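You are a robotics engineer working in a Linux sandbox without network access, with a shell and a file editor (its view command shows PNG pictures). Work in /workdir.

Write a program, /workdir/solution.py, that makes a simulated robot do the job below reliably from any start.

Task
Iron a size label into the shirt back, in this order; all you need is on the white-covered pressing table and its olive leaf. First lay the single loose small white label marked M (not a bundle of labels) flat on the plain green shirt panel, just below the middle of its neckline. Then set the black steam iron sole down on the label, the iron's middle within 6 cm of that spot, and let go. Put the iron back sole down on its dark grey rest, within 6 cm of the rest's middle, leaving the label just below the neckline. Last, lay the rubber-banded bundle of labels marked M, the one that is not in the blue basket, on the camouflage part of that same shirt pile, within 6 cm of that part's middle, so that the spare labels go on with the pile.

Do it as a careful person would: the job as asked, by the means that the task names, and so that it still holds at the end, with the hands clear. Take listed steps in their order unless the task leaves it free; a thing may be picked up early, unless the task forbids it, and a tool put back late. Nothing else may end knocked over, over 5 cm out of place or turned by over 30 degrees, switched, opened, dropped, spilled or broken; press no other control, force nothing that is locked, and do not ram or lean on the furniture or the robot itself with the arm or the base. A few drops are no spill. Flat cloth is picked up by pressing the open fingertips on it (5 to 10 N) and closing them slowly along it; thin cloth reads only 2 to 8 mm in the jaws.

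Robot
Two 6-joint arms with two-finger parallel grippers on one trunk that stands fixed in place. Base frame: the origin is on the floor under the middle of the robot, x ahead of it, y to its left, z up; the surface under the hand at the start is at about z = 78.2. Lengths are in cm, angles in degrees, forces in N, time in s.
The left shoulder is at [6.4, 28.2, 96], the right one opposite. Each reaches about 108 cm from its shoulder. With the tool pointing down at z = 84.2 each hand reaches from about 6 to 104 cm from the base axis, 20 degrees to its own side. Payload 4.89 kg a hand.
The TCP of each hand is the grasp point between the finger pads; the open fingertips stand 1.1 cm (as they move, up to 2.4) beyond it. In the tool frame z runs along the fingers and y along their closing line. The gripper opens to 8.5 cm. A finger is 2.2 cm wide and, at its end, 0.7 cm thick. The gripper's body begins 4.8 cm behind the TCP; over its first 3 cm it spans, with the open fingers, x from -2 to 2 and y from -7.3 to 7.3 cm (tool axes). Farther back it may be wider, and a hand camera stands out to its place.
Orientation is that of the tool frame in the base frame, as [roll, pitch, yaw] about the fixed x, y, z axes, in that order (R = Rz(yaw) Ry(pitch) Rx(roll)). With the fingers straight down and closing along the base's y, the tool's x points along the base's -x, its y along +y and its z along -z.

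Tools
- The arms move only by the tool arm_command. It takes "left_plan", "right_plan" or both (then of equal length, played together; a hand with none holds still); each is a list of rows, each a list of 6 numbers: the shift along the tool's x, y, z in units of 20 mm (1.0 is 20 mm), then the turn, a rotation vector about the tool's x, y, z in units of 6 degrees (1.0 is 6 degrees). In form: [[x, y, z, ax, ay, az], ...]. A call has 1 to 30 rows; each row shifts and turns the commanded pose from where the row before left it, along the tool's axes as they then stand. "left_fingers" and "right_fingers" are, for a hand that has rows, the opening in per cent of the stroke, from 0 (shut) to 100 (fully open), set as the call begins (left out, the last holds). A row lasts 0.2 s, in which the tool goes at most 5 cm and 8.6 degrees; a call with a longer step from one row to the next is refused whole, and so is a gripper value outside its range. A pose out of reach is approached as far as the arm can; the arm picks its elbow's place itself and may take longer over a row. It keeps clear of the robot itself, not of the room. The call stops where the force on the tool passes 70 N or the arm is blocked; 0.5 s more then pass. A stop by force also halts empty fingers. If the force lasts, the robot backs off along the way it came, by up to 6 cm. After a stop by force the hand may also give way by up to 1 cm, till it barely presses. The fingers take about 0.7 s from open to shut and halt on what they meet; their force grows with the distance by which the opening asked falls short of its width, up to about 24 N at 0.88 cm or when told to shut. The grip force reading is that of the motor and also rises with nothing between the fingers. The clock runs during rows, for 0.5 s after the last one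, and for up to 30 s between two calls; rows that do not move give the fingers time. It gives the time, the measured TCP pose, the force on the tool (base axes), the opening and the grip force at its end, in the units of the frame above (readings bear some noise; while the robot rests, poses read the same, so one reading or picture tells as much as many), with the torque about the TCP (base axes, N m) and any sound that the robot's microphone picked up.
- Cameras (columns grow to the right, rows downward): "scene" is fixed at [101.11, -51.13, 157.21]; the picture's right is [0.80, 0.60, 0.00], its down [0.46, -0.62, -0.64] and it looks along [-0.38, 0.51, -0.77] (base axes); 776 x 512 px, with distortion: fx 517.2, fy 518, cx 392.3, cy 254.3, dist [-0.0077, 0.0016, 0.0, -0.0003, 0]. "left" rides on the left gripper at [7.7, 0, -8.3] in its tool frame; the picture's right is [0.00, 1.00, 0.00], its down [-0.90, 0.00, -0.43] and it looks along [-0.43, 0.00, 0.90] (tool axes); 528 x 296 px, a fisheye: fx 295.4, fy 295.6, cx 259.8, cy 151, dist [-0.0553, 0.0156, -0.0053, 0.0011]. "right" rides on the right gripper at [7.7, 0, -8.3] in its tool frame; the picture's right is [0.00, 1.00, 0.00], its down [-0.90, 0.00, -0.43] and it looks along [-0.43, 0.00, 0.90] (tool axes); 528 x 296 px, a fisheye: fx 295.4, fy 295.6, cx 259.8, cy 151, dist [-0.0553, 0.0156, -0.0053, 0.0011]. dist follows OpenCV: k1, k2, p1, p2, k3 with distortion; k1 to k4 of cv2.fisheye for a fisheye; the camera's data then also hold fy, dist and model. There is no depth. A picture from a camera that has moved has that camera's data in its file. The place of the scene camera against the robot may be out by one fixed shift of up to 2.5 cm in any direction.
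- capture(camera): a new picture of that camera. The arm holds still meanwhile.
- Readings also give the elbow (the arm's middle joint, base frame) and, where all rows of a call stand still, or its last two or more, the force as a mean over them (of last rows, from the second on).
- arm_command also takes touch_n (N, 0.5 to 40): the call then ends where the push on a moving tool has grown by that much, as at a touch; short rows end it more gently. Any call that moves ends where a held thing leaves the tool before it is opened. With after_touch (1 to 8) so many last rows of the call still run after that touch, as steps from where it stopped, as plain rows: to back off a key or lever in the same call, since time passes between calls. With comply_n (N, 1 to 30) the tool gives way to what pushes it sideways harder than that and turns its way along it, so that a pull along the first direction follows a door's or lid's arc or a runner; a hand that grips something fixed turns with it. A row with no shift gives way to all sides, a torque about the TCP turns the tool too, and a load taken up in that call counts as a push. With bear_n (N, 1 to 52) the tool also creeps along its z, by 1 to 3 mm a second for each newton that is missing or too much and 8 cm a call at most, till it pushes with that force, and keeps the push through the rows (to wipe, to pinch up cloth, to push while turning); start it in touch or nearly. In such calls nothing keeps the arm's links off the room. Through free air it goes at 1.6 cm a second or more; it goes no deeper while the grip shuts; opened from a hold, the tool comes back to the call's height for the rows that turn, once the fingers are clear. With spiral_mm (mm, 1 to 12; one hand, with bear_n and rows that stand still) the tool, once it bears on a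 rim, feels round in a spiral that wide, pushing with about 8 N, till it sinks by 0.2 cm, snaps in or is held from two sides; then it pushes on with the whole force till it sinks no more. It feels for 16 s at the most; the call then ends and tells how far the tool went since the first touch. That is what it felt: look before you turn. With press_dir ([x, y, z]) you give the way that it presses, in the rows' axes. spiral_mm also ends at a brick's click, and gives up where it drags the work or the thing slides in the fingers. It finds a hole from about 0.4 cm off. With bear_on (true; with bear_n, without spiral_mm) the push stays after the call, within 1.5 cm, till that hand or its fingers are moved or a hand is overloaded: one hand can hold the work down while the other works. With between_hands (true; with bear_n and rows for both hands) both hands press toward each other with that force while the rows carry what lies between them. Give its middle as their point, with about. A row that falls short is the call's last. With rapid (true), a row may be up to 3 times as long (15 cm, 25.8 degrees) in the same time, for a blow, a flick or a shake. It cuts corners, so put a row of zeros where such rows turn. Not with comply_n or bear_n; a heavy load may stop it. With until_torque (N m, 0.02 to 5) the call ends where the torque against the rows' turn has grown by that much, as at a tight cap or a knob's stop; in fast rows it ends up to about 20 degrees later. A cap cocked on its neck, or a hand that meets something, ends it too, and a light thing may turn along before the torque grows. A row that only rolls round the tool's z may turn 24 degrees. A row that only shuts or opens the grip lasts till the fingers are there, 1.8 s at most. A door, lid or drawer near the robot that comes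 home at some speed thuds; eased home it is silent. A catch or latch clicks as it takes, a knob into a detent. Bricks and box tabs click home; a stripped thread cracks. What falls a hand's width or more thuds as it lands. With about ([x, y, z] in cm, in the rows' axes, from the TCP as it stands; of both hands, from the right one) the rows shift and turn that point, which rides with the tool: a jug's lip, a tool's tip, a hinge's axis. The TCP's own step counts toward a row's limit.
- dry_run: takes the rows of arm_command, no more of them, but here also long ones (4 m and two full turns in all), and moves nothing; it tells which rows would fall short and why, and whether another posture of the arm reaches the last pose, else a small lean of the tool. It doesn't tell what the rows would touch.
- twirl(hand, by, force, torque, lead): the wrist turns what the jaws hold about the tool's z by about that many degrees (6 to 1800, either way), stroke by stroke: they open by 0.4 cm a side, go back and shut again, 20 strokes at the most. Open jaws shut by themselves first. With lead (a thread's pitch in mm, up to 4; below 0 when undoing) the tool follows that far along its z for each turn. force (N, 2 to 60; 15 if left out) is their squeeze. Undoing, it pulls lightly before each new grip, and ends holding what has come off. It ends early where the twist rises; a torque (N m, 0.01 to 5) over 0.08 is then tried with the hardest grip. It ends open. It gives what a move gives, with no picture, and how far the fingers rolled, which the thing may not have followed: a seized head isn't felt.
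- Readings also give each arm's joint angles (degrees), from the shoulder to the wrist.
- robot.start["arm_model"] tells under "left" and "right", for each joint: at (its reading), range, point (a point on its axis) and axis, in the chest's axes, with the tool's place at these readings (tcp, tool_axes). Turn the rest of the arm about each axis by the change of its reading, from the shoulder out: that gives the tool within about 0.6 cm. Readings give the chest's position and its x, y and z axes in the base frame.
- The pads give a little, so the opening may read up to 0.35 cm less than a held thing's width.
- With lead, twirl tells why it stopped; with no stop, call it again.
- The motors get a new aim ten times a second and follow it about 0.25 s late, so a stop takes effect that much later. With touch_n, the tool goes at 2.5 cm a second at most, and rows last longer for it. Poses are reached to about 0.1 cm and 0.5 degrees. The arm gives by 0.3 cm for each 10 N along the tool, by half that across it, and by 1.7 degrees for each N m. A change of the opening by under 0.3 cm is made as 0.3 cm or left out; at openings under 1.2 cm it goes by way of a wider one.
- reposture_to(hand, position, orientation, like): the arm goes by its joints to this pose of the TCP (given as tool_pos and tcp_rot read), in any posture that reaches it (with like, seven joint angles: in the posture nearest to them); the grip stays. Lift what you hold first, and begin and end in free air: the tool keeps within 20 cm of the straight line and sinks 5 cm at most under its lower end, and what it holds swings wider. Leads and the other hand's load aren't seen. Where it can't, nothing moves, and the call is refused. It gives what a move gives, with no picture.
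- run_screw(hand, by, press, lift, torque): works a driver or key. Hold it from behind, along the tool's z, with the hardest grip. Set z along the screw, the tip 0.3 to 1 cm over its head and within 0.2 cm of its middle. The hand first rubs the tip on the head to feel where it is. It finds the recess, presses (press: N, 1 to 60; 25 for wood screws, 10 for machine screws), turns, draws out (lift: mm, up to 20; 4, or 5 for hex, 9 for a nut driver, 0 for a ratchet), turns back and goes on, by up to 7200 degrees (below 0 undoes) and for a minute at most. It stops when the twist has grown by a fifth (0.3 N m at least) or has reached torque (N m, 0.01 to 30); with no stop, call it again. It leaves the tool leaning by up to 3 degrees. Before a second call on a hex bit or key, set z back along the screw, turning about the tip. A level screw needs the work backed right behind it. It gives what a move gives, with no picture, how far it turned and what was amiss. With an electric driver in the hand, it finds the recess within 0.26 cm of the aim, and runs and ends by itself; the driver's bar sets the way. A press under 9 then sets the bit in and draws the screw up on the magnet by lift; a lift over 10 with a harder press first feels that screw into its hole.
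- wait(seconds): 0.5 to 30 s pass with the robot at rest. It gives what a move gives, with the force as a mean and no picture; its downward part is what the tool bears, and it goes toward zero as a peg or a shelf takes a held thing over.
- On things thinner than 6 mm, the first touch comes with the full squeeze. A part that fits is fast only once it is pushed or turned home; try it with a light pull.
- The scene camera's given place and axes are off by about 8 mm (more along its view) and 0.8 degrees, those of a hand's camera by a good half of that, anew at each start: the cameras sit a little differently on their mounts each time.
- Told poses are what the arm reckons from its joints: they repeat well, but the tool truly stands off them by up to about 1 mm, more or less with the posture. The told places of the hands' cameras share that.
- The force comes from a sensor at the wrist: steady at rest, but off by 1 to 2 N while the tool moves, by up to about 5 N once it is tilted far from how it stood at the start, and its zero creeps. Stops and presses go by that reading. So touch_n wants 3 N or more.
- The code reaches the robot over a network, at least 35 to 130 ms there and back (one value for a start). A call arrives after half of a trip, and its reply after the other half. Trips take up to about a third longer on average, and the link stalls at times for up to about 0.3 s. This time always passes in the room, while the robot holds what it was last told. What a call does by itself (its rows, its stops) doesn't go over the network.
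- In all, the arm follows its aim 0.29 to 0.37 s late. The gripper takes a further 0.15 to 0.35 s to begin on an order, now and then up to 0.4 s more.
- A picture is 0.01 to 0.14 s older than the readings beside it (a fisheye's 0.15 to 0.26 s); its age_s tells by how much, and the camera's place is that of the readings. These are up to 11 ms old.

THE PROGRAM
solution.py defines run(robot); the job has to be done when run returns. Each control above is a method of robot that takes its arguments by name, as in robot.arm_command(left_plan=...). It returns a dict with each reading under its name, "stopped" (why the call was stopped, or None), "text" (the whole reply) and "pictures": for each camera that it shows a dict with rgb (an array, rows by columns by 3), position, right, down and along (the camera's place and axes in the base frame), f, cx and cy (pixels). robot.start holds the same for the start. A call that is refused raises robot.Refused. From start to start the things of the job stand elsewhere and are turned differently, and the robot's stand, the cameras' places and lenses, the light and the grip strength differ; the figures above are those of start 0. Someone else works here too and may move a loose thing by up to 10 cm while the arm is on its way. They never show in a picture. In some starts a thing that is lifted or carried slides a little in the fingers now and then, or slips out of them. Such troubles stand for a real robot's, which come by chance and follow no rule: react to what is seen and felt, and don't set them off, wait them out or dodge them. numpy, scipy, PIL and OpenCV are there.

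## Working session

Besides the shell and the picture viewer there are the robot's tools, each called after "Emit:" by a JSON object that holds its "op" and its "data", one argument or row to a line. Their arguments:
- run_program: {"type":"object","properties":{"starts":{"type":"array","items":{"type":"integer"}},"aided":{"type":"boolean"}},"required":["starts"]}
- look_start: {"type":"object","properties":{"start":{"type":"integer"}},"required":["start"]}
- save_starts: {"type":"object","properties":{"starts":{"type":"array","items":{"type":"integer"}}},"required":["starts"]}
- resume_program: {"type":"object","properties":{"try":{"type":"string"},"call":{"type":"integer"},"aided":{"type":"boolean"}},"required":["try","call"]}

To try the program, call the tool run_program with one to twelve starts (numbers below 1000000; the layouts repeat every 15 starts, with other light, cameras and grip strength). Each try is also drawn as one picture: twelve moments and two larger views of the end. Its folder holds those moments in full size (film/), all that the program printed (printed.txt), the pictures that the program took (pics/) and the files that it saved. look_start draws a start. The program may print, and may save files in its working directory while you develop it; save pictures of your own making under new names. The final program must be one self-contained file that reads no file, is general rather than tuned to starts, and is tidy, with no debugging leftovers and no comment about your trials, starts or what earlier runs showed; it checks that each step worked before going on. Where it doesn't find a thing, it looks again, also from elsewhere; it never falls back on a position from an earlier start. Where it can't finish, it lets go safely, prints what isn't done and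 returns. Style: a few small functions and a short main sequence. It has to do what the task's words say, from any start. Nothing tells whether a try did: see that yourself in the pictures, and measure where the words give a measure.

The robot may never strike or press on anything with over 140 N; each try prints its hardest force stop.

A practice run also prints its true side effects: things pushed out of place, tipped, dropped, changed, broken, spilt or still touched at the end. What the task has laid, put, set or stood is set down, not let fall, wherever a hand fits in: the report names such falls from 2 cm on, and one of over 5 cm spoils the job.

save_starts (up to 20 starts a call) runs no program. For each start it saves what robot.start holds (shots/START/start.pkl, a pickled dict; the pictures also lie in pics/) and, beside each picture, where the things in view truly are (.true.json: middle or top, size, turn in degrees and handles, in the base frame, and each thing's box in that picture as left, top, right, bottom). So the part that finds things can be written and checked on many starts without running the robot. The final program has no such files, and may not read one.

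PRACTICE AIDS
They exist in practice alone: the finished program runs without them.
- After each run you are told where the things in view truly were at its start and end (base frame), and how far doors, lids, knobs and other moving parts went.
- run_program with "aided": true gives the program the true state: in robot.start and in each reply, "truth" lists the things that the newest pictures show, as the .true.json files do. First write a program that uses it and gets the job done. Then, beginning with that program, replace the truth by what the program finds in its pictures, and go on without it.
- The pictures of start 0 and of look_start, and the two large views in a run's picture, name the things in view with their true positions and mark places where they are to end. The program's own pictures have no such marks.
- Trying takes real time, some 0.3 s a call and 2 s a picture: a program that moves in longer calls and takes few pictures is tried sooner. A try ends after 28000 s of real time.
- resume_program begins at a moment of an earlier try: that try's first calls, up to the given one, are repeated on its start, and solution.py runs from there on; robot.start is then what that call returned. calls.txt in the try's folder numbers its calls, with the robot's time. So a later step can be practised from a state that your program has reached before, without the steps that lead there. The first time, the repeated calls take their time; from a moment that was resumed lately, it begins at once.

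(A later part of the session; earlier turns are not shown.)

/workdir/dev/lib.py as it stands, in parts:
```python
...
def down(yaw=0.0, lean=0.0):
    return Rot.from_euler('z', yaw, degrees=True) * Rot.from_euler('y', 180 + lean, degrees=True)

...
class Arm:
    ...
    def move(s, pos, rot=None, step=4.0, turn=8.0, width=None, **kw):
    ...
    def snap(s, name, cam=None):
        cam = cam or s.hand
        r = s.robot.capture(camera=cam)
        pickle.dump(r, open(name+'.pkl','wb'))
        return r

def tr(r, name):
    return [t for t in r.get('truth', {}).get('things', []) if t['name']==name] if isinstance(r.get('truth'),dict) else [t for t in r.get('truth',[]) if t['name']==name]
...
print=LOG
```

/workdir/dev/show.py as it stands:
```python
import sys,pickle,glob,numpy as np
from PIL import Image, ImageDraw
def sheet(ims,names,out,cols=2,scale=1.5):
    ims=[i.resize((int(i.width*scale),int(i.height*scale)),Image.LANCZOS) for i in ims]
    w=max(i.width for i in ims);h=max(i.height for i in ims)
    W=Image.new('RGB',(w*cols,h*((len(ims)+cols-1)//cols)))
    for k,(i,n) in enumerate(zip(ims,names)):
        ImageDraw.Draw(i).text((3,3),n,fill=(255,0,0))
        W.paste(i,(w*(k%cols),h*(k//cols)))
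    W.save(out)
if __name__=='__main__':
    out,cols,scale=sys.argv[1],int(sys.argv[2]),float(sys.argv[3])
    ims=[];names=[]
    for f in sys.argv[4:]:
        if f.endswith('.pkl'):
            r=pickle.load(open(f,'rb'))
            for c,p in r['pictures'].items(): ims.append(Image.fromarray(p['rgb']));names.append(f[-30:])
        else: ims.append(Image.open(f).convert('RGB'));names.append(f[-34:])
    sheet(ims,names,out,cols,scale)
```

```bash
cd /workdir; D=$(ls -d runs/* | tail -1); grep -v "^ t.* left " $D/log.txt | cut -c1-420;  python3 dev/show.py pics/v.png 3 0.65 $D/b[0348].pkl $D/b[04]h.pkl $D/a[79].pkl $D/c.pkl
```

```text
## a6 c [85.0, 26.3, 78.3] top 78.9 len 5.7 wid 2.8 cz [78.2 78.2 78.2 78.2] open 1.0
## a7 c [85.0, 26.2, 78.6] top 79.2 len 5.2 wid 2.8 cz [78.6 78.6 78.6 78.6] open 1.0
## a80 c [85.0, 26.2, 78.6] top 79.1 len 5.2 wid 2.8 cz [79.1 79.1 79.1 79.1] open 1.0
## a81 c [84.9, 26.2, 78.6] top 79.1 len 5.4 wid 2.8 cz [79.1 78.7 78.6 79.1] open 1.0
## a82 c [84.9, 26.2, 78.5] top 78.7 len 5.6 wid 2.8 cz [78.7 78.7 78.6 78.6] open 0.99
## a9 c [84.9, 26.2, 78.5] top 78.7 len 5.6 wid 2.8 cz [78.7 78.7 78.6 78.6] open 0.99
 t 57.5 right [82.41, -13.73, 101.71] [-179.9, 29.6, -162.9] F [-1.0, -0.9, 0.0] T [0.12, -0.15, 0.02] w 6.53 0.0 stop  []
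{'stopped': None, 'text': 'right hand would fall short: row 2 (row 2: joint 3 at its end (1 is at the shoulder); short by 29.1 cm and 0.0 degrees; no clear posture reaches the last pose from here)', 'right hand would fall short': 'row 2 (row 2: joint 3 at its end (1 is at the shoulder); short by 29.1 cm and 0.0 degrees; no clear posture reaches the last pose from here)', 'pictures': {}}
{'stopped': None, 'text': 'every row is in reach', 'every row is in reach': '', 'pictures': {}}
 t 62.7 right [82.56, -13.77, 91.14] [179.8, 30.2, -163.1] F [-0.6, -0.8, 0.3] T [0.09, -0.07, 0.02] w 6.53 0.1 stop  []
 t 65.0 right [82.55, -13.74, 91.12] [179.8, 30.3, -163.2] F [-1.1, -0.2, 0.8] T [-0.11, 0.19, -0.05] w 3.2 42.8 stop  []
## b0 c [84.9, 26.2, 78.5] top 78.7 len 5.6 wid 2.8 cz [78.7 78.7 78.6 78.6] open 0.99
## b0 [{'centre': [86.2, -16.0, 86.3], 'yaw': 17.0, 'tilt': 0, 'foot_top_z': [79.1, 93.4], 'handles': [[83.7, -13.4, 91.7]]}] [[0.0, 0.0, -1.0]]
 t 67.1 right [82.62, -13.8, 94.03] [179.6, 30.3, -163.2] F [-0.8, -1.3, -21.4] T [0.34, -0.11, 0.02] w 3.2 42.8 stop  []
 t 69.3 right [82.62, -13.78, 94.08] [179.6, 30.3, -163.2] F [-0.6, -1.5, -22.0] T [0.36, -0.14, 0.03] w 3.2 42.1 stop  []
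## b1 c [84.9, 26.2, 78.5] top 78.7 len 5.6 wid 2.8 cz [78.7 78.7 78.6 78.6] open 0.99
## b1 [{'centre': [86.4, -16.0, 89.2], 'yaw': 17.0, 'tilt': 0, 'foot_top_z': [82.0, 96.4], 'handles': [[83.8, -13.4, 94.7]]}] [[0.0, 0.0, -1.0]]
 t 74.4 right [81.01, 24.24, 93.5] [-179.6, 29.8, -140.1] F [0.2, -6.5, -22.6] T [0.33, -0.03, -0.16] w 3.2 42.8 stop  []
 t 75.7 right [81.01, 24.25, 93.49] [-179.5, 29.8, -140.0] F [-0.1, -6.3, -22.4] T [0.32, -0.03, -0.18] w 3.2 42.3 stop  []
## b2 c [84.9, 26.2, 78.5] top 78.7 len 5.6 wid 2.8 cz [78.7 78.7 78.6 78.6] open 0.99
## b2 [{'centre': [85.3, 23.5, 88.6], 'yaw': 40.0, 'tilt': 1, 'foot_top_z': [81.4, 95.9], 'handles': [[81.9, 25.0, 94.1]]}] [[0.0, -0.01, -1.0]]
 t 80.0 right [81.08, 24.29, 90.26] [179.9, 30.2, -140.0] F [-0.4, -2.9, -17.2] T [0.29, -0.12, -0.08] w 3.2 42.5 stop stopped in row 17 (right hand): the force on the tool change []
 t 81.4 right [81.06, 24.31, 90.26] [179.9, 30.2, -140.0] F [0.3, -3.3, -16.4] T [0.26, -0.1, -0.07] w 3.2 43.0 stop  []
## b3 c [84.9, 26.2, 78.2] top 78.2 len 5.8 wid 2.8 cz [78.2 78.2 78.2 78.2] open 1.0
## b3 [{'centre': [85.4, 23.7, 85.4], 'yaw': 40.0, 'tilt': 0, 'foot_top_z': [78.2, 92.5], 'handles': [[82.0, 25.1, 90.8]]}] [[0.0, 0.0, -1.0]]
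 t 85.2 right [81.03, 24.32, 90.27] [179.9, 30.3, -140.0] F [-0.6, -1.7, 0.8] T [0.18, -0.04, 0.03] w 7.55 0.0 stop  []
 t 86.3 right [79.63, 23.03, 95.09] [179.9, 30.3, -140.1] F [-0.3, -1.1, -0.4] T [0.16, -0.05, -0.01] w 7.55 0.0 stop  []
## b4 c [84.9, 26.2, 78.2] top 78.2 len 5.8 wid 2.8 cz [78.2 78.2 78.2 78.2] open 1.0
## b4 [{'centre': [85.4, 23.6, 85.3], 'yaw': 40.0, 'tilt': 0, 'foot_top_z': [78.2, 92.5], 'handles': [[82.0, 25.0, 90.8]]}] [[0.0, 0.0, -1.0]]
 t 87.6 right [80.94, 24.33, 90.28] [179.9, 30.3, -140.0] F [-0.5, -2.2, 0.1] T [0.28, -0.06, 0.06] w 7.55 0.1 stop  []
 t 90.1 right [81.02, 24.22, 90.33] [179.9, 30.4, -140.1] F [1.1, -4.0, 0.4] T [0.19, -0.05, 0.0] w 3.2 42.6 stop  []
 t 92.2 right [81.02, 24.25, 93.04] [179.7, 29.4, -140.2] F [0.5, -5.3, -22.3] T [0.19, 0.01, -0.21] w 3.2 43.1 stop  []
## b5 c [84.9, 26.2, 78.3] top 78.3 len 5.8 wid 2.8 cz [78.3 78.3 78.3 78.3] open 1.0
## b5 [{'centre': [85.3, 23.6, 88.0], 'yaw': 40.0, 'tilt': 1, 'foot_top_z': [80.6, 95.3], 'handles': [[82.0, 25.1, 93.5]]}] [[-0.01, -0.01, -1.0]]
 t 97.2 right [82.65, -13.56, 94.13] [179.7, 30.4, -169.9] F [0.3, -1.0, -20.6] T [0.2, -0.04, 0.09] w 3.2 43.3 stop  []
## b6 c [84.9, 26.2, 78.3] top 78.3 len 5.8 wid 2.8 cz [78.3 78.3 78.3 78.3] open 1.0
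## b6 [{'centre': [86.2, -16.3, 89.2], 'yaw': 10.0, 'tilt': 1, 'foot_top_z': [81.8, 96.6], 'handles': [[83.9, -13.3, 94.6]]}] [[0.01, -0.02, -1.0]]
 t 101.2 right [82.7, -13.83, 91.35] [179.1, 30.7, -170.3] F [0.8, -2.7, -15.5] T [0.21, -0.39, 0.01] w 3.2 43.3 stop stopped in row 15 (right hand): the force on the tool change []
 t 102.5 right [82.68, -13.74, 91.39] [179.7, 30.6, -170.0] F [2.8, -3.7, -12.3] T [0.32, 0.01, 0.08] w 3.2 42.7 stop  []
## b7 c [84.9, 26.2, 78.3] top 78.3 len 5.8 wid 2.8 cz [78.3 78.3 78.3 78.3] open 1.0
## b7 [{'centre': [86.2, -16.4, 86.4], 'yaw': 10.0, 'tilt': 1, 'foot_top_z': [79.1, 93.6], 'handles': [[83.9, -13.5, 91.8]]}] [[0.0, -0.01, -1.0]]
 t 106.1 right [82.63, -13.69, 91.43] [179.7, 30.5, -169.8] F [-0.2, -0.6, -0.3] T [0.08, -0.08, 0.01] w 7.52 0.1 stop  []
 t 107.4 right [82.52, -13.65, 101.03] [179.7, 30.4, -169.8] F [-0.5, -1.2, -0.6] T [0.15, -0.12, 0.04] w 7.52 0.1 stop  []
## b8 c [84.9, 26.2, 78.3] top 78.3 len 5.8 wid 2.8 cz [78.3 78.3 78.3 78.3] open 1.0
## b8 [{'centre': [86.2, -16.5, 86.3], 'yaw': 11.0, 'tilt': 0, 'foot_top_z': [79.1, 93.4], 'handles': [[84.0, -13.6, 91.7]]}] [[0.0, 0.0, -1.0]]
## c c [84.9, 26.2, 78.3] top 78.3 len 5.8 wid 2.8 cz [78.3 78.3 78.3 78.3] open 1.0
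```

View /workdir/pics/v.png

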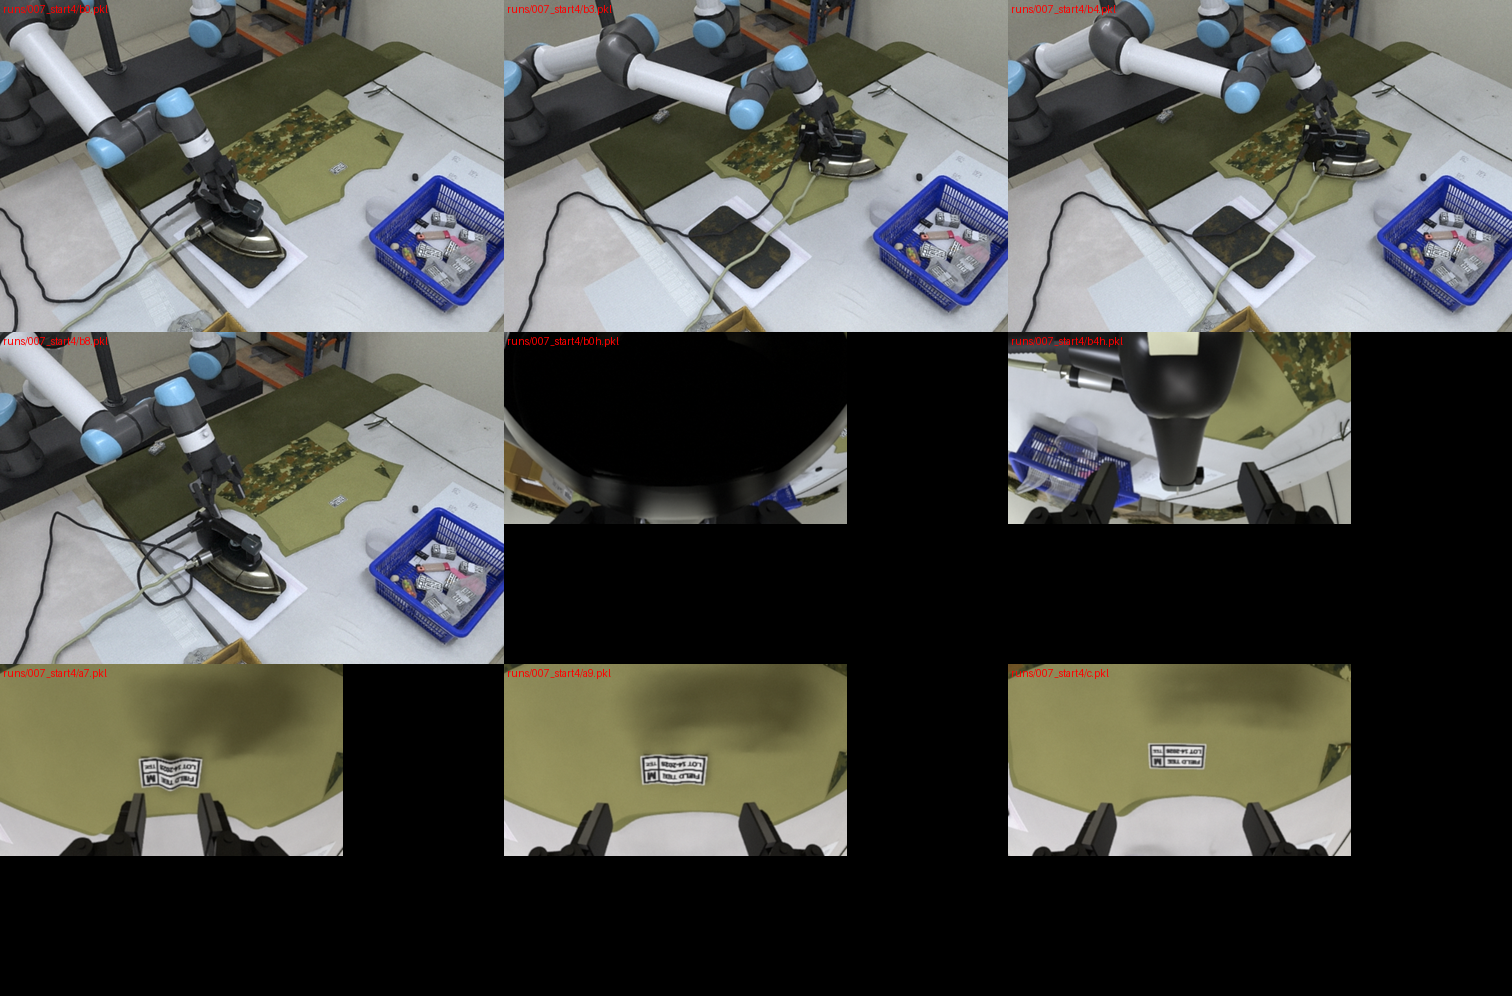

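```bash
cd /workdir; python3 - <<'E'
import pickle,sys
sys.path.insert(0,'dev')
from show import *
ims=[];n=[]
for k in ('b0','b5','b6','b7'):
    r=pickle.load(open(f'runs/007_start4/{k}.pkl','rb'))
    im=r['pictures']['scene']['rgb'][200:480,120:500]
    ims.append(Image.fromarray((255*(im/255)**.7).astype('u1')));n.append(f'{k}')
sheet(ims,n,'pics/v.png',2,1.8)
E
```

```text
(no output)
```

View /workdir/pics/v.png

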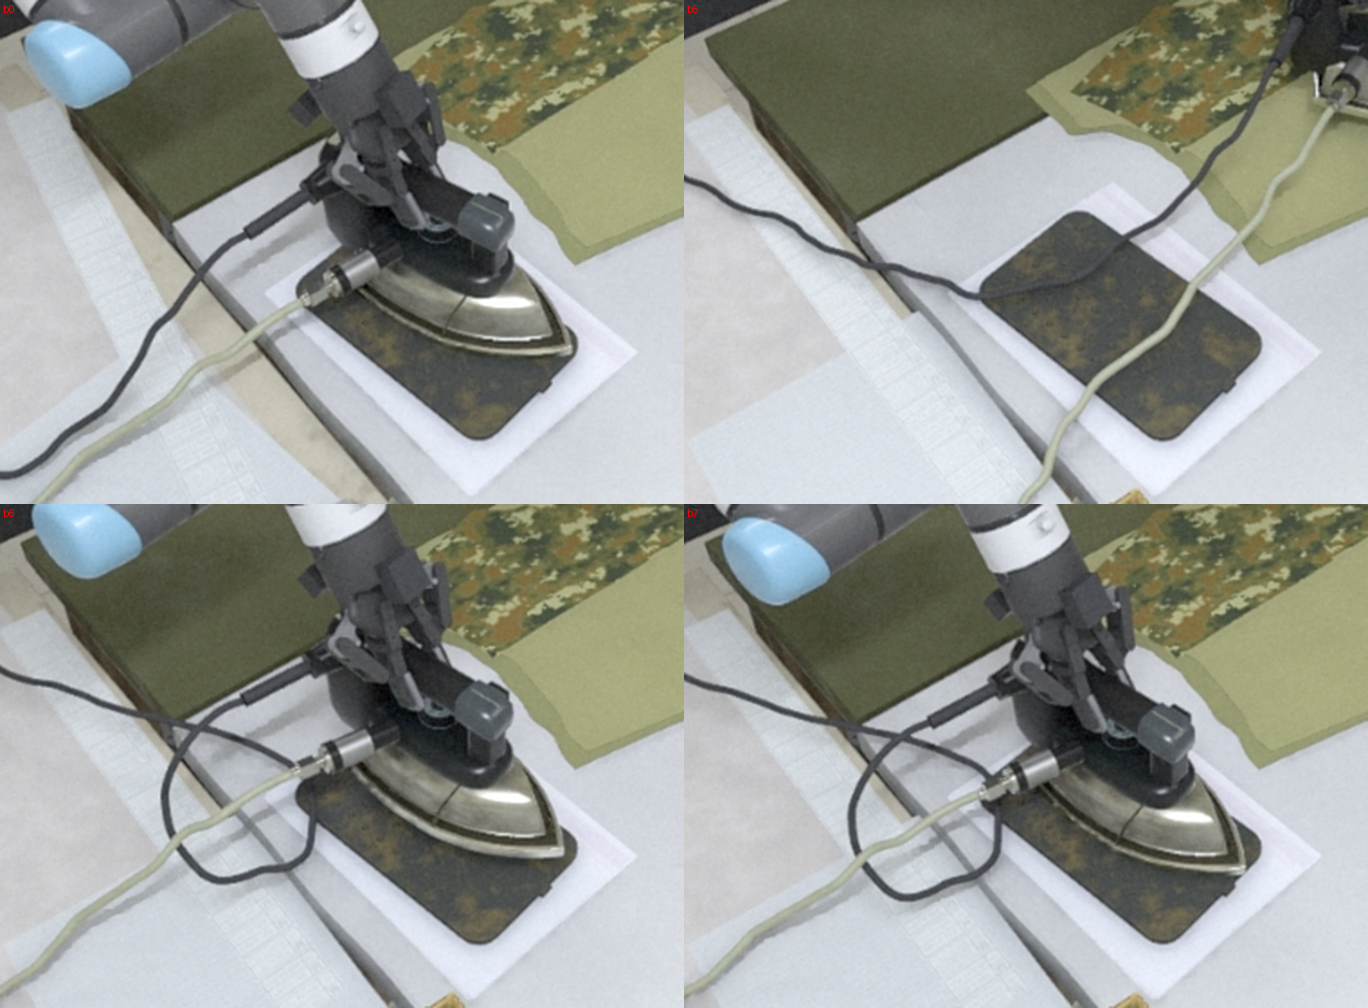

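Emit:
{"op": "save_starts", "data": {
  "starts": [20,21,22,23,24,25,26,27,28,29,30,31,32,33,34,35,36,37,38,39]
}}

```text
shots/20: start.pkl, pics/000_scene.true.json, pics/000_right.true.json, pics/000_left.true.json
shots/21: start.pkl, pics/000_scene.true.json, pics/000_right.true.json, pics/000_left.true.json
shots/22: start.pkl, pics/000_scene.true.json, pics/000_right.true.json, pics/000_left.true.json
shots/23: start.pkl, pics/000_scene.true.json, pics/000_right.true.json, pics/000_left.true.json
shots/24: start.pkl, pics/000_scene.true.json, pics/000_right.true.json, pics/000_left.true.json
shots/25: start.pkl, pics/000_scene.true.json, pics/000_right.true.json, pics/000_left.true.json
shots/26: start.pkl, pics/000_scene.true.json, pics/000_right.true.json, pics/000_left.true.json
shots/27: start.pkl, pics/000_scene.true.json, pics/000_right.true.json, pics/000_left.true.json
shots/28: start.pkl, pics/000_scene.true.json, pics/000_right.true.json, pics/000_left.true.json
shots/29: start.pkl, pics/000_scene.true.json, pics/000_right.true.json, pics/000_left.true.json
shots/30: start.pkl, pics/000_scene.true.json, pics/000_right.true.json, pics/000_left.true.json
shots/31: start.pkl, pics/000_scene.true.json, pics/000_right.true.json, pics/000_left.true.json
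shots/32: start.pkl, pics/000_scene.true.json, pics/000_right.true.json, pics/000_left.true.json
shots/33: start.pkl, pics/000_scene.true.json, pics/000_right.true.json, pics/000_left.true.json
shots/34: start.pkl, pics/000_scene.true.json, pics/000_right.true.json, pics/000_left.true.json
shots/35: start.pkl, pics/000_scene.true.json, pics/000_right.true.json, pics/000_left.true.json
shots/36: start.pkl, pics/000_scene.true.json, pics/000_right.true.json, pics/000_left.true.json
shots/37: start.pkl, pics/000_scene.true.json, pics/000_right.true.json, pics/000_left.true.json
shots/38: start.pkl, pics/000_scene.true.json, pics/000_right.true.json, pics/000_left.true.json
shots/39: start.pkl, pics/000_scene.true.json, pics/000_right.true.json, pics/000_left.true.json
```

```bash
cd /workdir; cat > dev/e6.py <<'E'
def U(a): return np.array([np.cos(np.radians(a)),np.sin(np.radians(a)),0])
def run(robot):
    L, R = Arm(robot,'left'), Arm(robot,'right')
    rng=np.random.default_rng(int(robot.start['left_tool_pos'][0]*100))
    j=lambda s: np.array([*rng.normal(0,s,2),0])
    c=np.array(tr(robot.start,'size label')[0]['centre'])
    b=np.array(tr(robot.start,'rubber-banded label bundle')[0]['centre'])
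    h=np.array(tr(robot.start,'steam iron')[0]['handles'][0])
    L.move([64,24,116],down(0,10)); L.snap('shirt')
    R.move([62,-24,116],down(0,5)); R.snap('iron0')
    R.move(h+[-3,0,17]+j(1),down(17+rng.normal(0,4),0)); R.snap('iron1')
    R.move(h+[-4,0,11]+j(.3),down(17,0)); R.snap('iron2')
    R.move(h-1.3*U(17)+[0,0,9]+j(.3),down(17,-20)); R.snap('iron3')
    R.move([38,-24,116],down(0,20)); R.snap('leafR')
    L.move([38,24,116],down(0,20)); L.snap('leafL')
    R.move(b+[0,0,11]+j(1),down(0,0)); R.snap('bundle')
    R.move([38,-35,110])
    L.move(c+[0,0,11]+j(1),down(0,0)); L.snap('label')
E
cat dev/lib.py dev/e6.py > solution.py
python3 - <<'E'
import pickle,numpy as np
for i in range(40):
    s=pickle.load(open(f'/workdir/shots/{i}/start.pkl','rb'))
    print(i,end=': ')
    for c in('left','right'):
        p=s['pictures'][c]; im=p['rgb'].reshape(-1,3); w=im[im.sum(1)>np.percentile(im.sum(1),92)].mean(0).round().astype(int)
        print(int(p['f']),p['rgb'].shape[1],*w,end=' | ')
    print(end='\n' if i%2 else '   ')
E
```

```text
0: 295 528 225 225 212 | 295 528 225 216 200 |    1: 295 528 232 216 214 | 295 528 209 203 207 | 
2: 295 528 208 195 186 | 295 528 174 173 168 |    3: 295 528 236 235 235 | 295 528 193 194 200 | 
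4: 295 528 187 185 186 | 295 528 201 206 213 |    5: 295 528 173 174 172 | 295 528 194 208 217 | 
6: 295 528 189 182 168 | 295 528 202 197 184 |    7: 295 528 182 171 157 | 295 528 232 220 204 | 
8: 295 528 214 226 234 | 295 528 243 246 242 |    9: 295 528 238 232 223 | 295 528 211 213 212 | 
10: 295 528 242 242 245 | 295 528 243 239 239 |    11: 295 528 217 210 200 | 295 528 249 232 225 | 
12: 295 528 203 199 196 | 295 528 209 201 196 |    13: 295 528 200 194 193 | 295 528 232 217 205 | 
14: 295 528 206 199 193 | 295 528 200 196 195 |    15: 295 528 229 223 219 | 295 528 242 238 237 | 
16: 295 528 204 202 197 | 295 528 225 216 208 |    17: 295 528 236 229 234 | 295 528 194 198 200 | 
18: 295 528 206 200 189 | 295 528 197 190 176 |    19: 295 528 208 197 185 | 295 528 183 170 160 | 
20: 295 528 213 210 205 | 295 528 203 201 200 |    21: 295 528 255 255 254 | 295 528 239 233 223 | 
22: 295 528 200 190 184 | 295 528 205 198 190 |    23: 295 528 215 210 212 | 295 528 206 209 213 | 
24: 295 528 193 187 184 | 295 528 234 234 234 |    25: 295 528 206 200 192 | 295 528 239 241 239 | 
26: 295 528 191 190 185 | 295 528 193 190 184 |    27: 295 528 201 205 206 | 295 528 197 201 208 | 
28: 295 528 204 199 201 | 295 528 190 188 194 |    29: 295 528 222 211 203 | 295 528 205 207 209 | 
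30: 295 528 211 205 203 | 295 528 212 219 221 |    31: 295 528 235 232 235 | 295 528 243 233 226 | 
32: 295 528 197 183 169 | 295 528 182 171 160 |    33: 295 528 255 255 255 | 295 528 253 252 252 | 
34: 295 528 230 228 215 | 295 528 222 214 200 |    35: 295 528 211 205 188 | 295 528 245 226 201 | 
36: 295 528 254 254 250 | 295 528 245 241 236 |    37: 295 528 186 193 202 | 295 528 187 198 209 | 
38: 295 528 220 215 205 | 295 528 212 204 195 |    39: 295 528 219 219 216 | 295 528 217 214 211 | 
```

Emit:
{"op": "run_program", "data": {
  "starts": [8,21,33,35,37],
  "aided": true
}}

```text
start 8: the program ran to its end; ended at 19 s after 19 calls; force stops 0; side effects: none; picture: runs/009_start8/film.png
truly, at the start (base frame, cm): size label middle [43.0, 5.0, 78.0], its own corners [[40.0, 6.2, 78.0], [43.9, 1.9, 78.0], [46.0, 3.8, 78.0], [42.1, 8.1, 78.0]], 100% lying open; panel neck area top [85.0, 16.3, 78.0], turned -90.0 degrees; steam iron middle [86.2, -26.0, 86.3], turned 17.0 degrees; pressing table top [101.0, 30.0, 78.0], turned -90.0 degrees; iron rest middle [86.6, -25.6, 78.6], turned -82.0 degrees; rubber-banded label bundle middle [35.3, -34.1, 78.8], turned 37.0 degrees; shirt back panel middle [72.7, 17.7, 78.0], its own corners [[52.9, 46.2, 78.0], [55.4, -12.3, 78.0], [90.4, -8.6, 78.0], [87.6, 46.3, 78.0]], 100% lying open; shirt back panel middle [72.3, 16.8, 78.2], its own corners [[53.4, 44.3, 78.2], [54.9, -11.2, 78.2], [89.6, -8.8, 78.2], [82.6, 36.3, 78.3]], 100% lying open; shirt back panel middle [72.9, 16.1, 78.1], its own corners [[54.2, 45.6, 78.1], [55.1, -14.2, 78.0], [90.5, -11.1, 78.0], [88.1, 44.2, 78.1]], 100% lying open; shirt back panel middle [64.0, 15.9, 78.3], its own corners [[54.4, 44.8, 78.3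], [55.0, -12.5, 78.2], [58.8, -10.6, 78.4], [66.1, 32.0, 78.5]], 57% lying open; iron heat dial middle [83.7, -22.6, 87.1], turned to 180.0 degrees (shut 0.0, open 240.0); steam button middle [88.5, -19.6, 91.8], slid to -0.0 (shut 0.0, open 0.4); uncut label strip middle [61.6, -45.8, 75.0], its own corners [[31.5, -38.5, 75.0], [30.7, -44.3, 75.0], [91.7, -53.1, 75.0], [92.5, -47.3, 75.0]], 100% lying open; looped cloth scrap middle [66.0, 58.7, 78.5]; eraser middle [102.5, 31.2, 78.6], turned -52.0 degrees; bundle ticket middle [66.6, 61.9, 78.0], its own corners [[63.1, 63.5, 78.0], [64.1, 59.0, 78.0], [70.1, 60.4, 78.0], [69.1, 64.9, 78.0]], 100% lying open
truly, at the end (base frame, cm): size label middle [43.0, 5.0, 78.0], its own corners [[40.0, 6.2, 78.0], [43.9, 1.9, 78.0], [46.0, 3.8, 78.0], [42.1, 8.1, 78.0]], 100% lying open; panel neck area top [85.0, 16.3, 78.0], turned -90.0 degrees; steam iron middle [86.2, -26.0, 86.3], turned 17.0 degrees; pressing table top [101.0, 30.0, 78.0], turned -90.0 degrees; iron rest middle [86.6, -25.6, 78.6], turned -82.0 degrees; rubber-banded label bundle middle [35.3, -34.1, 78.8], turned 37.0 degrees; shirt back panel middle [64.0, 15.9, 78.3], its own corners [[54.4, 44.8, 78.3], [55.0, -12.5, 78.2], [58.8, -10.6, 78.4], [66.1, 32.0, 78.5]], 57% lying open; shirt back panel middle [72.3, 16.8, 78.2], its own corners [[53.4, 44.3, 78.2], [54.9, -11.2, 78.2], [89.6, -8.8, 78.2], [82.6, 36.3, 78.3]], 100% lying open; shirt back panel middle [72.9, 16.1, 78.1], its own corners [[54.2, 45.6, 78.1], [55.1, -14.2, 78.0], [90.5, -11.1, 78.0], [88.1, 44.2, 78.1]], 100% lying open; shirt back panel middle [72.7, 17.7, 78.0], its own corners [[52.9, 46.2, 78.0], [55.4, -12.3, 78.0], [90.4, -8.6, 78.0], [87.6, 46.3, 78.0]], 100%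 lying open; uncut label strip middle [61.6, -45.8, 75.0], its own corners [[31.5, -38.5, 75.0], [30.7, -44.3, 75.0], [91.7, -53.1, 75.0], [92.5, -47.3, 75.0]], 100% lying open
truly, parts that move: iron heat dial turns from 0 (shut) to 240 (open) degrees: 180 at the start, 180 to 180 on the way, 180 at the end; steam button slides from 0 (shut) to 4 (open) mm: -0 at the start, -0 to -0 on the way, -0 at the end

start 21: the program ran to its end; ended at 20 s after 19 calls; force stops 0; side effects: none; picture: runs/009_start21/film.png
truly, at the start (base frame, cm): size label middle [43.0, 10.0, 78.0], its own corners [[40.0, 11.2, 78.0], [43.9, 6.9, 78.0], [46.0, 8.8, 78.0], [42.1, 13.1, 78.0]], 100% lying open; panel neck area top [85.0, 21.3, 78.0], turned -90.0 degrees; steam iron middle [86.2, -21.0, 86.3], turned 17.0 degrees; pressing table top [101.0, 35.0, 78.0], turned -90.0 degrees; iron rest middle [86.6, -20.6, 78.6], turned -82.0 degrees; rubber-banded label bundle middle [30.3, -23.1, 78.8], turned -178.0 degrees; shirt back panel middle [64.0, 20.9, 78.3], its own corners [[54.4, 49.8, 78.3], [55.0, -7.5, 78.2], [58.8, -5.6, 78.4], [66.1, 37.0, 78.5]], 57% lying open; iron heat dial middle [83.7, -17.6, 87.1], turned to 180.0 degrees (shut 0.0, open 240.0); shirt back panel middle [72.3, 21.8, 78.2], its own corners [[53.4, 49.3, 78.2], [54.9, -6.2, 78.2], [89.6, -3.8, 78.2], [82.6, 41.3, 78.3]], 100% lying open; shirt back panel middle [72.7, 22.7, 78.0], its own corners [[52.9, 51.2, 78.0], [55.4, -7.3, 78.0], [90.4, -3.6, 78.0], [87.6, 51.3, 78.0]], 100% lying open; shirt back panel middle [72.9, 21.1, 78.1], its own corners [[54.2, 50.6, 78.1], [55.1, -9.2, 78.0], [90.5, -6.1, 78.0], [88.1, 49.2, 78.1]], 100% lying open; steam button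 middle [88.5, -14.6, 91.8], slid to -0.0 (shut 0.0, open 0.4); uncut label strip middle [61.6, -40.8, 75.0], its own corners [[31.5, -33.5, 75.0], [30.7, -39.3, 75.0], [91.7, -48.1, 75.0], [92.5, -42.3, 75.0]], 100% lying open; loose paper leaf middle [87.6, -20.9, 78.1], its own corners [[72.6, -12.2, 78.1], [73.4, -30.9, 78.0], [102.6, -29.7, 78.1], [101.8, -10.9, 78.1]], 100% lying open; loose paper leaf middle [87.6, -20.3, 78.0], its own corners [[72.3, -11.4, 78.1], [73.8, -31.4, 78.0], [102.9, -29.2, 78.0], [101.4, -9.3, 78.0]], 100% lying open; loose paper leaf middle [87.6, -21.5, 78.1], its own corners [[72.4, -13.7, 78.1], [73.6, -31.3, 78.1], [102.7, -29.3, 78.1], [101.6, -11.8, 78.2]], 100% lying open
truly, at the end (base frame, cm): size label middle [43.0, 10.0, 78.0], its own corners [[40.0, 11.2, 78.0], [43.9, 6.9, 78.0], [46.0, 8.8, 78.0], [42.1, 13.1, 78.0]], 100% lying open; panel neck area top [85.0, 21.3, 78.0], turned -90.0 degrees; steam iron middle [86.2, -21.0, 86.3], turned 17.0 degrees; pressing table top [101.0, 35.0, 78.0], turned -90.0 degrees; iron rest middle [86.6, -20.6, 78.6], turned -82.0 degrees; rubber-banded label bundle middle [30.3, -23.1, 78.8], turned -178.0 degrees; shirt back panel middle [64.0, 20.9, 78.3], its own corners [[54.4, 49.8, 78.3], [55.0, -7.5, 78.2], [58.8, -5.6, 78.4], [66.1, 37.0, 78.5]], 57% lying open; shirt back panel middle [72.3, 21.8, 78.2], its own corners [[53.4, 49.3, 78.2], [54.9, -6.2, 78.2], [89.6, -3.8, 78.2], [82.6, 41.3, 78.3]], 100% lying open; shirt back panel middle [72.9, 21.1, 78.1], its own corners [[54.2, 50.6, 78.1], [55.1, -9.2, 78.0], [90.5, -6.1, 78.0], [88.1, 49.2, 78.1]], 100% lying open; shirt back panel middle [72.7, 22.7, 78.0], its own corners [[52.9, 51.2, 78.0], [55.4, -7.3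, 78.0], [90.4, -3.6, 78.0], [87.6, 51.3, 78.0]], 100% lying open; uncut label strip middle [61.6, -40.8, 75.0], its own corners [[31.5, -33.5, 75.0], [30.7, -39.3, 75.0], [91.7, -48.1, 75.0], [92.5, -42.3, 75.0]], 100% lying open
truly, parts that move: iron heat dial turns from 0 (shut) to 240 (open) degrees: 180 at the start, 180 to 180 on the way, 180 at the end; steam button slides from 0 (shut) to 4 (open) mm: -0 at the start, -0 to -0 on the way, -0 at the end

start 33: the program ran to its end; ended at 21 s after 19 calls; force stops 0; side effects: none; picture: runs/009_start33/film.png
truly, at the start (base frame, cm): size label middle [38.0, 5.0, 78.0], its own corners [[35.0, 6.2, 78.0], [38.9, 1.9, 78.0], [41.0, 3.8, 78.0], [37.1, 8.1, 78.0]], 100% lying open; panel neck area top [80.0, 16.3, 78.0], turned -90.0 degrees; steam iron middle [81.2, -26.0, 86.3], turned 17.0 degrees; pressing table top [96.0, 30.0, 78.0], turned -90.0 degrees; iron rest middle [81.6, -25.6, 78.6], turned -82.0 degrees; rubber-banded label bundle middle [42.1, -7.9, 78.8], turned -13.0 degrees; iron heat dial middle [78.7, -22.6, 87.1], turned to 180.0 degrees (shut 0.0, open 240.0); shirt back panel middle [59.0, 15.9, 78.3], its own corners [[49.4, 44.8, 78.3], [50.0, -12.5, 78.2], [53.8, -10.6, 78.4], [61.1, 32.0, 78.5]], 57% lying open; steam button middle [83.5, -19.6, 91.8], slid to -0.0 (shut 0.0, open 0.4); shirt back panel middle [67.3, 16.8, 78.2], its own corners [[48.4, 44.3, 78.2], [49.9, -11.2, 78.2], [84.6, -8.8, 78.2], [77.6, 36.3, 78.3]], 100% lying open; shirt back panel middle [67.7, 17.7, 78.0], its own corners [[47.9, 46.2, 78.0], [50.4, -12.3, 78.0], [85.4, -8.6, 78.0], [82.6, 46.3, 78.0]], 100% lying open; shirt back panel middle [67.9, 16.1, 78.1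], its own corners [[49.2, 45.6, 78.1], [50.1, -14.2, 78.0], [85.5, -11.1, 78.0], [83.1, 44.2, 78.1]], 100% lying open; uncut label strip middle [56.6, -45.8, 75.0], its own corners [[26.5, -38.5, 75.0], [25.7, -44.3, 75.0], [86.7, -53.1, 75.0], [87.5, -47.3, 75.0]], 100% lying open; loose paper leaf middle [82.6, -25.3, 78.0], its own corners [[67.3, -16.4, 78.1], [68.8, -36.4, 78.0], [97.9, -34.2, 78.0], [96.4, -14.3, 78.0]], 100% lying open; loose paper leaf middle [82.6, -25.9, 78.1], its own corners [[67.6, -17.2, 78.1], [68.4, -35.9, 78.0], [97.6, -34.7, 78.1], [96.8, -15.9, 78.1]], 100% lying open; loose paper leaf middle [82.6, -24.8, 78.0], its own corners [[67.4, -15.1, 78.0], [68.6, -36.1, 78.0], [97.8, -34.5, 78.0], [96.6, -13.5, 78.0]], 100% lying open
truly, at the end (base frame, cm): size label middle [38.0, 5.0, 78.0], its own corners [[35.0, 6.2, 78.0], [38.9, 1.9, 78.0], [41.0, 3.8, 78.0], [37.1, 8.1, 78.0]], 100% lying open; panel neck area top [80.0, 16.3, 78.0], turned -90.0 degrees; steam iron middle [81.2, -26.0, 86.3], turned 17.0 degrees; pressing table top [96.0, 30.0, 78.0], turned -90.0 degrees; iron rest middle [81.6, -25.6, 78.6], turned -82.0 degrees; rubber-banded label bundle middle [42.1, -7.9, 78.8], turned -13.0 degrees; shirt back panel middle [59.0, 15.9, 78.3], its own corners [[49.4, 44.8, 78.3], [50.0, -12.5, 78.2], [53.8, -10.6, 78.4], [61.1, 32.0, 78.5]], 57% lying open; shirt back panel middle [67.3, 16.8, 78.2], its own corners [[48.4, 44.3, 78.2], [49.9, -11.2, 78.2], [84.6, -8.8, 78.2], [77.6, 36.3, 78.3]], 100% lying open; shirt back panel middle [67.9, 16.1, 78.1], its own corners [[49.2, 45.6, 78.1], [50.1, -14.2, 78.0], [85.5, -11.1, 78.0], [83.1, 44.2, 78.1]], 100% lying open; shirt back panel middle [67.7, 17.7, 78.0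], its own corners [[47.9, 46.2, 78.0], [50.4, -12.3, 78.0], [85.4, -8.6, 78.0], [82.6, 46.3, 78.0]], 100% lying open; uncut label strip middle [56.6, -45.8, 75.0], its own corners [[26.5, -38.5, 75.0], [25.7, -44.3, 75.0], [86.7, -53.1, 75.0], [87.5, -47.3, 75.0]], 100% lying open
truly, parts that move: iron heat dial turns from 0 (shut) to 240 (open) degrees: 180 at the start, 180 to 180 on the way, 180 at the end; steam button slides from 0 (shut) to 4 (open) mm: -0 at the start, -0 to -0 on the way, -0 at the end

start 35: the program ran to its end; ended at 21 s after 19 calls; force stops 0; side effects: none; picture: runs/009_start35/film.png
truly, at the start (base frame, cm): size label middle [38.0, 10.0, 78.0], its own corners [[35.0, 11.2, 78.0], [38.9, 6.9, 78.0], [41.0, 8.8, 78.0], [37.1, 13.1, 78.0]], 100% lying open; panel neck area top [80.0, 21.3, 78.0], turned -90.0 degrees; steam iron middle [81.2, -21.0, 86.3], turned 17.0 degrees; pressing table top [96.0, 35.0, 78.0], turned -90.0 degrees; iron rest middle [81.6, -20.6, 78.6], turned -82.0 degrees; rubber-banded label bundle middle [32.9, -12.2, 78.8], turned 134.0 degrees; shirt back panel middle [59.0, 20.9, 78.3], its own corners [[49.4, 49.8, 78.3], [50.0, -7.5, 78.2], [53.8, -5.6, 78.4], [61.1, 37.0, 78.5]], 57% lying open; shirt back panel middle [67.3, 21.8, 78.2], its own corners [[48.4, 49.3, 78.2], [49.9, -6.2, 78.2], [84.6, -3.8, 78.2], [77.6, 41.3, 78.3]], 100% lying open; shirt back panel middle [67.7, 22.7, 78.0], its own corners [[47.9, 51.2, 78.0], [50.4, -7.3, 78.0], [85.4, -3.6, 78.0], [82.6, 51.3, 78.0]], 100% lying open; shirt back panel middle [67.9, 21.1, 78.1], its own corners [[49.2, 50.6, 78.1], [50.1, -9.2, 78.0], [85.5, -6.1, 78.0], [83.1, 49.2, 78.1]], 100% lying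 open; iron heat dial middle [78.7, -17.6, 87.1], turned to 180.0 degrees (shut 0.0, open 240.0); steam button middle [83.5, -14.6, 91.8], slid to -0.0 (shut 0.0, open 0.4); uncut label strip middle [56.6, -40.8, 75.0], its own corners [[26.5, -33.5, 75.0], [25.7, -39.3, 75.0], [86.7, -48.1, 75.0], [87.5, -42.3, 75.0]], 100% lying open; loose paper leaf middle [82.6, -21.5, 78.1], its own corners [[67.4, -13.7, 78.1], [68.6, -31.3, 78.1], [97.7, -29.3, 78.1], [96.6, -11.8, 78.2]], 100% lying open; loose paper leaf middle [82.6, -20.9, 78.1], its own corners [[67.6, -12.2, 78.1], [68.4, -30.9, 78.0], [97.6, -29.7, 78.1], [96.8, -10.9, 78.1]], 100% lying open; loose paper leaf middle [82.6, -20.3, 78.0], its own corners [[67.3, -11.4, 78.1], [68.8, -31.4, 78.0], [97.9, -29.2, 78.0], [96.4, -9.3, 78.0]], 100% lying open
truly, at the end (base frame, cm): size label middle [38.0, 10.0, 78.0], its own corners [[35.0, 11.2, 78.0], [38.9, 6.9, 78.0], [41.0, 8.8, 78.0], [37.1, 13.1, 78.0]], 100% lying open; panel neck area top [80.0, 21.3, 78.0], turned -90.0 degrees; steam iron middle [81.2, -21.0, 86.3], turned 17.0 degrees; pressing table top [96.0, 35.0, 78.0], turned -90.0 degrees; iron rest middle [81.6, -20.6, 78.6], turned -82.0 degrees; rubber-banded label bundle middle [32.9, -12.2, 78.8], turned 134.0 degrees; shirt back panel middle [59.0, 20.9, 78.3], its own corners [[49.4, 49.8, 78.3], [50.0, -7.5, 78.2], [53.8, -5.6, 78.4], [61.1, 37.0, 78.5]], 57% lying open; shirt back panel middle [67.3, 21.8, 78.2], its own corners [[48.4, 49.3, 78.2], [49.9, -6.2, 78.2], [84.6, -3.8, 78.2], [77.6, 41.3, 78.3]], 100% lying open; shirt back panel middle [67.9, 21.1, 78.1], its own corners [[49.2, 50.6, 78.1], [50.1, -9.2, 78.0], [85.5, -6.1, 78.0], [83.1, 49.2, 78.1]], 100% lying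 open; shirt back panel middle [67.7, 22.7, 78.0], its own corners [[47.9, 51.2, 78.0], [50.4, -7.3, 78.0], [85.4, -3.6, 78.0], [82.6, 51.3, 78.0]], 100% lying open; uncut label strip middle [56.6, -40.8, 75.0], its own corners [[26.5, -33.5, 75.0], [25.7, -39.3, 75.0], [86.7, -48.1, 75.0], [87.5, -42.3, 75.0]], 100% lying open
truly, parts that move: iron heat dial turns from 0 (shut) to 240 (open) degrees: 180 at the start, 180 to 180 on the way, 180 at the end; steam button slides from 0 (shut) to 4 (open) mm: -0 at the start, -0 to -0 on the way, -0 at the end

start 37: the program ran to its end; ended at 20 s after 19 calls; force stops 0; side effects: none; picture: runs/009_start37/film.png
truly, at the start (base frame, cm): size label middle [38.0, 10.0, 78.0], its own corners [[35.0, 11.2, 78.0], [38.9, 6.9, 78.0], [41.0, 8.8, 78.0], [37.1, 13.1, 78.0]], 100% lying open; panel neck area top [80.0, 21.3, 78.0], turned -90.0 degrees; steam iron middle [81.2, -21.0, 86.3], turned 17.0 degrees; pressing table top [96.0, 35.0, 78.0], turned -90.0 degrees; iron rest middle [81.6, -20.6, 78.6], turned -82.0 degrees; rubber-banded label bundle middle [45.1, -15.4, 78.8], turned -177.0 degrees; shirt back panel middle [67.6, 22.7, 78.0], its own corners [[47.9, 51.2, 78.0], [50.4, -7.3, 78.0], [85.4, -3.6, 78.0], [82.6, 51.3, 78.0]], 100% lying open; shirt back panel middle [67.3, 21.8, 78.2], its own corners [[48.4, 49.3, 78.2], [49.9, -6.1, 78.2], [84.6, -3.8, 78.2], [77.6, 41.3, 78.3]], 100% lying open; shirt back panel middle [67.9, 21.1, 78.1], its own corners [[49.2, 50.6, 78.1], [50.1, -9.2, 78.0], [85.5, -6.1, 78.0], [83.1, 49.2, 78.1]], 100% lying open; shirt back panel middle [59.0, 20.9, 78.3], its own corners [[49.4, 49.8, 78.3], [50.0, -7.4, 78.2], [53.8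, -5.6, 78.4], [61.1, 37.0, 78.5]], 57% lying open; iron heat dial middle [78.7, -17.5, 87.1], turned to 180.0 degrees (shut 0.0, open 240.0); steam button middle [83.5, -14.6, 91.8], slid to -0.0 (shut 0.0, open 0.4); eraser middle [97.5, 36.2, 78.6], turned -52.0 degrees; looped cloth scrap middle [61.0, 63.7, 78.5]; label cup middle [100.5, 15.1, 80.4], turned -90.0 degrees; bundle ticket middle [61.6, 67.0, 78.0], its own corners [[58.0, 68.5, 78.0], [59.1, 64.0, 78.0], [65.1, 65.4, 78.0], [64.1, 69.9, 78.0]], 100% lying open
truly, at the end (base frame, cm): size label middle [38.0, 10.0, 78.0], its own corners [[35.0, 11.2, 78.0], [38.9, 6.9, 78.0], [41.0, 8.8, 78.0], [37.1, 13.1, 78.0]], 100% lying open; panel neck area top [80.0, 21.3, 78.0], turned -90.0 degrees; steam iron middle [81.2, -21.0, 86.3], turned 17.0 degrees; pressing table top [96.0, 35.0, 78.0], turned -90.0 degrees; iron rest middle [81.6, -20.6, 78.6], turned -82.0 degrees; rubber-banded label bundle middle [45.1, -15.4, 78.8], turned -177.0 degrees; shirt back panel middle [59.0, 20.9, 78.3], its own corners [[49.4, 49.8, 78.3], [50.0, -7.4, 78.2], [53.8, -5.6, 78.4], [61.1, 37.0, 78.5]], 57% lying open; shirt back panel middle [67.3, 21.8, 78.2], its own corners [[48.4, 49.3, 78.2], [49.9, -6.1, 78.2], [84.6, -3.8, 78.2], [77.6, 41.3, 78.3]], 100% lying open; shirt back panel middle [67.9, 21.1, 78.1], its own corners [[49.2, 50.6, 78.1], [50.1, -9.2, 78.0], [85.5, -6.1, 78.0], [83.1, 49.2, 78.1]], 100% lying open; shirt back panel middle [67.6, 22.7, 78.0], its own corners [[47.9, 51.2, 78.0], [50.4, -7.3, 78.0], [85.4, -3.6, 78.0], [82.6, 51.3, 78.0]], 100% lying open; uncut label strip middle [56.6, -40.8, 75.0], its own corners [[26.5, -33.5, 75.0], [25.7, -39.3, 75.0], [86.7, -48.1, 75.0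], [87.5, -42.3, 75.0]], 100% lying open
truly, parts that move: iron heat dial turns from 0 (shut) to 240 (open) degrees: 180 at the start, 180 to 180 on the way, 180 at the end; steam button slides from 0 (shut) to 4 (open) mm: -0 at the start, -0 to -0 on the way, -0 at the end
```

```bash
cd /workdir; grep -h "reach" runs/008*/log.txt | cut -c1-250; F=""; for n in shirt iron0 iron2 leafR bundle; do for s in 8 21 35; do F="$F runs/008_start$s/$n.pkl"; done; done; python3 dev/show.py pics/v.png 3 1 $F
```

```text
grep: runs/008*/log.txt: No such file or directory
Traceback (most recent call last):
  File "/workdir/dev/show.py", line 16, in <module>
    r=pickle.load(open(f,'rb'))
                  ~~~~^^^^^^^^
FileNotFoundError: [Errno 2] No such file or directory: 'runs/008_start8/shirt.pkl'
```

View /workdir/pics/v.png

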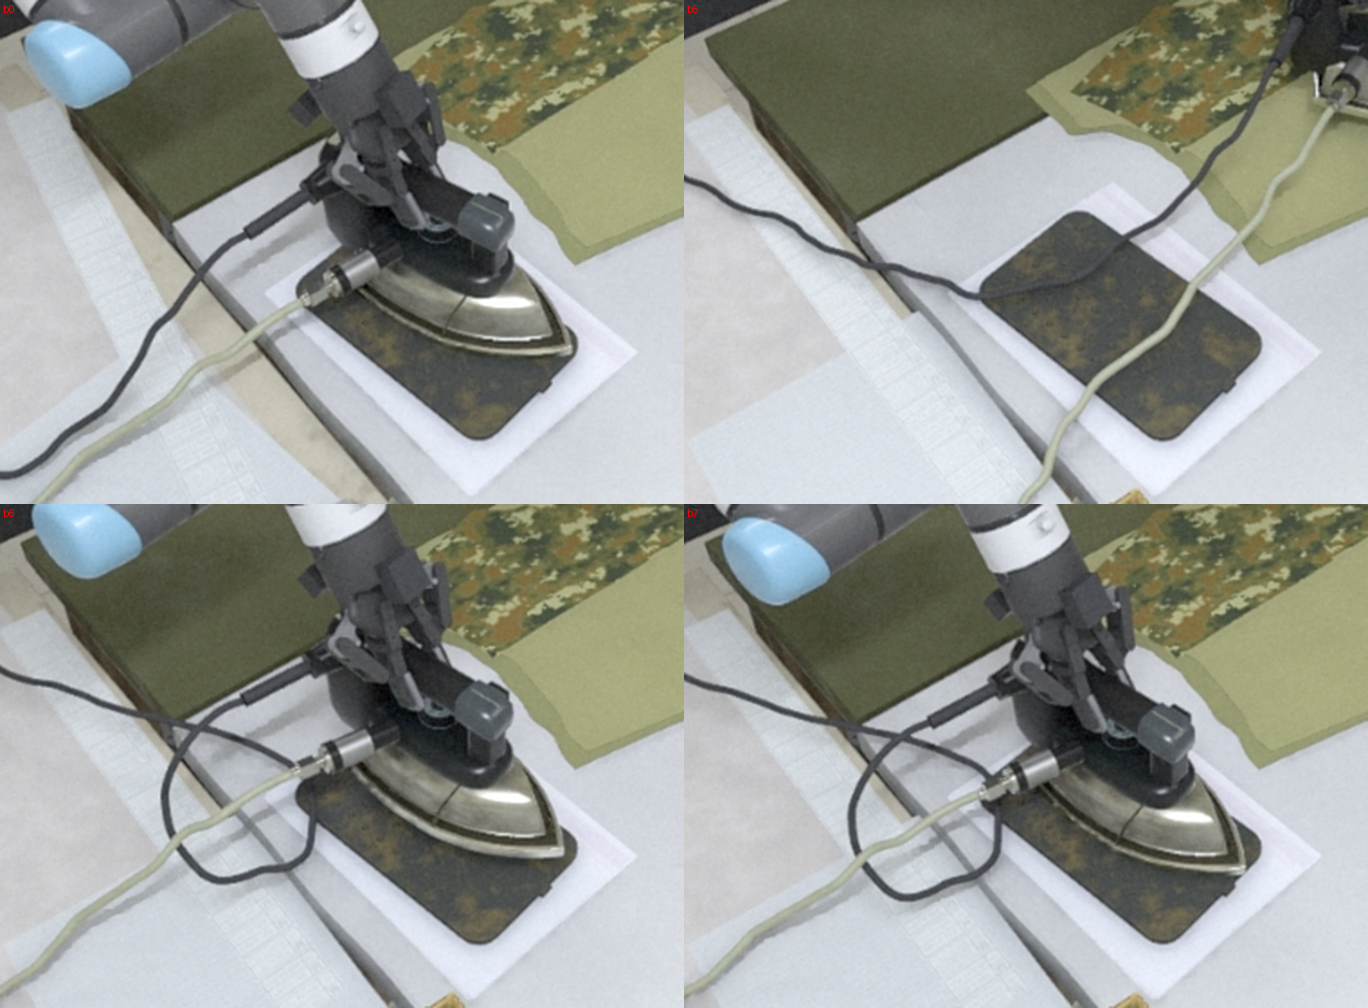

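```bash
cd /workdir; grep -h "reach" runs/009*/log.txt | cut -c1-250; F=""; for n in shirt iron0 iron2 leafR bundle; do for s in 8 21 35; do F="$F runs/009_start$s/$n.pkl"; done; done; python3 dev/show.py pics/v.png 3 1 $F
```

```text
(no output)
```

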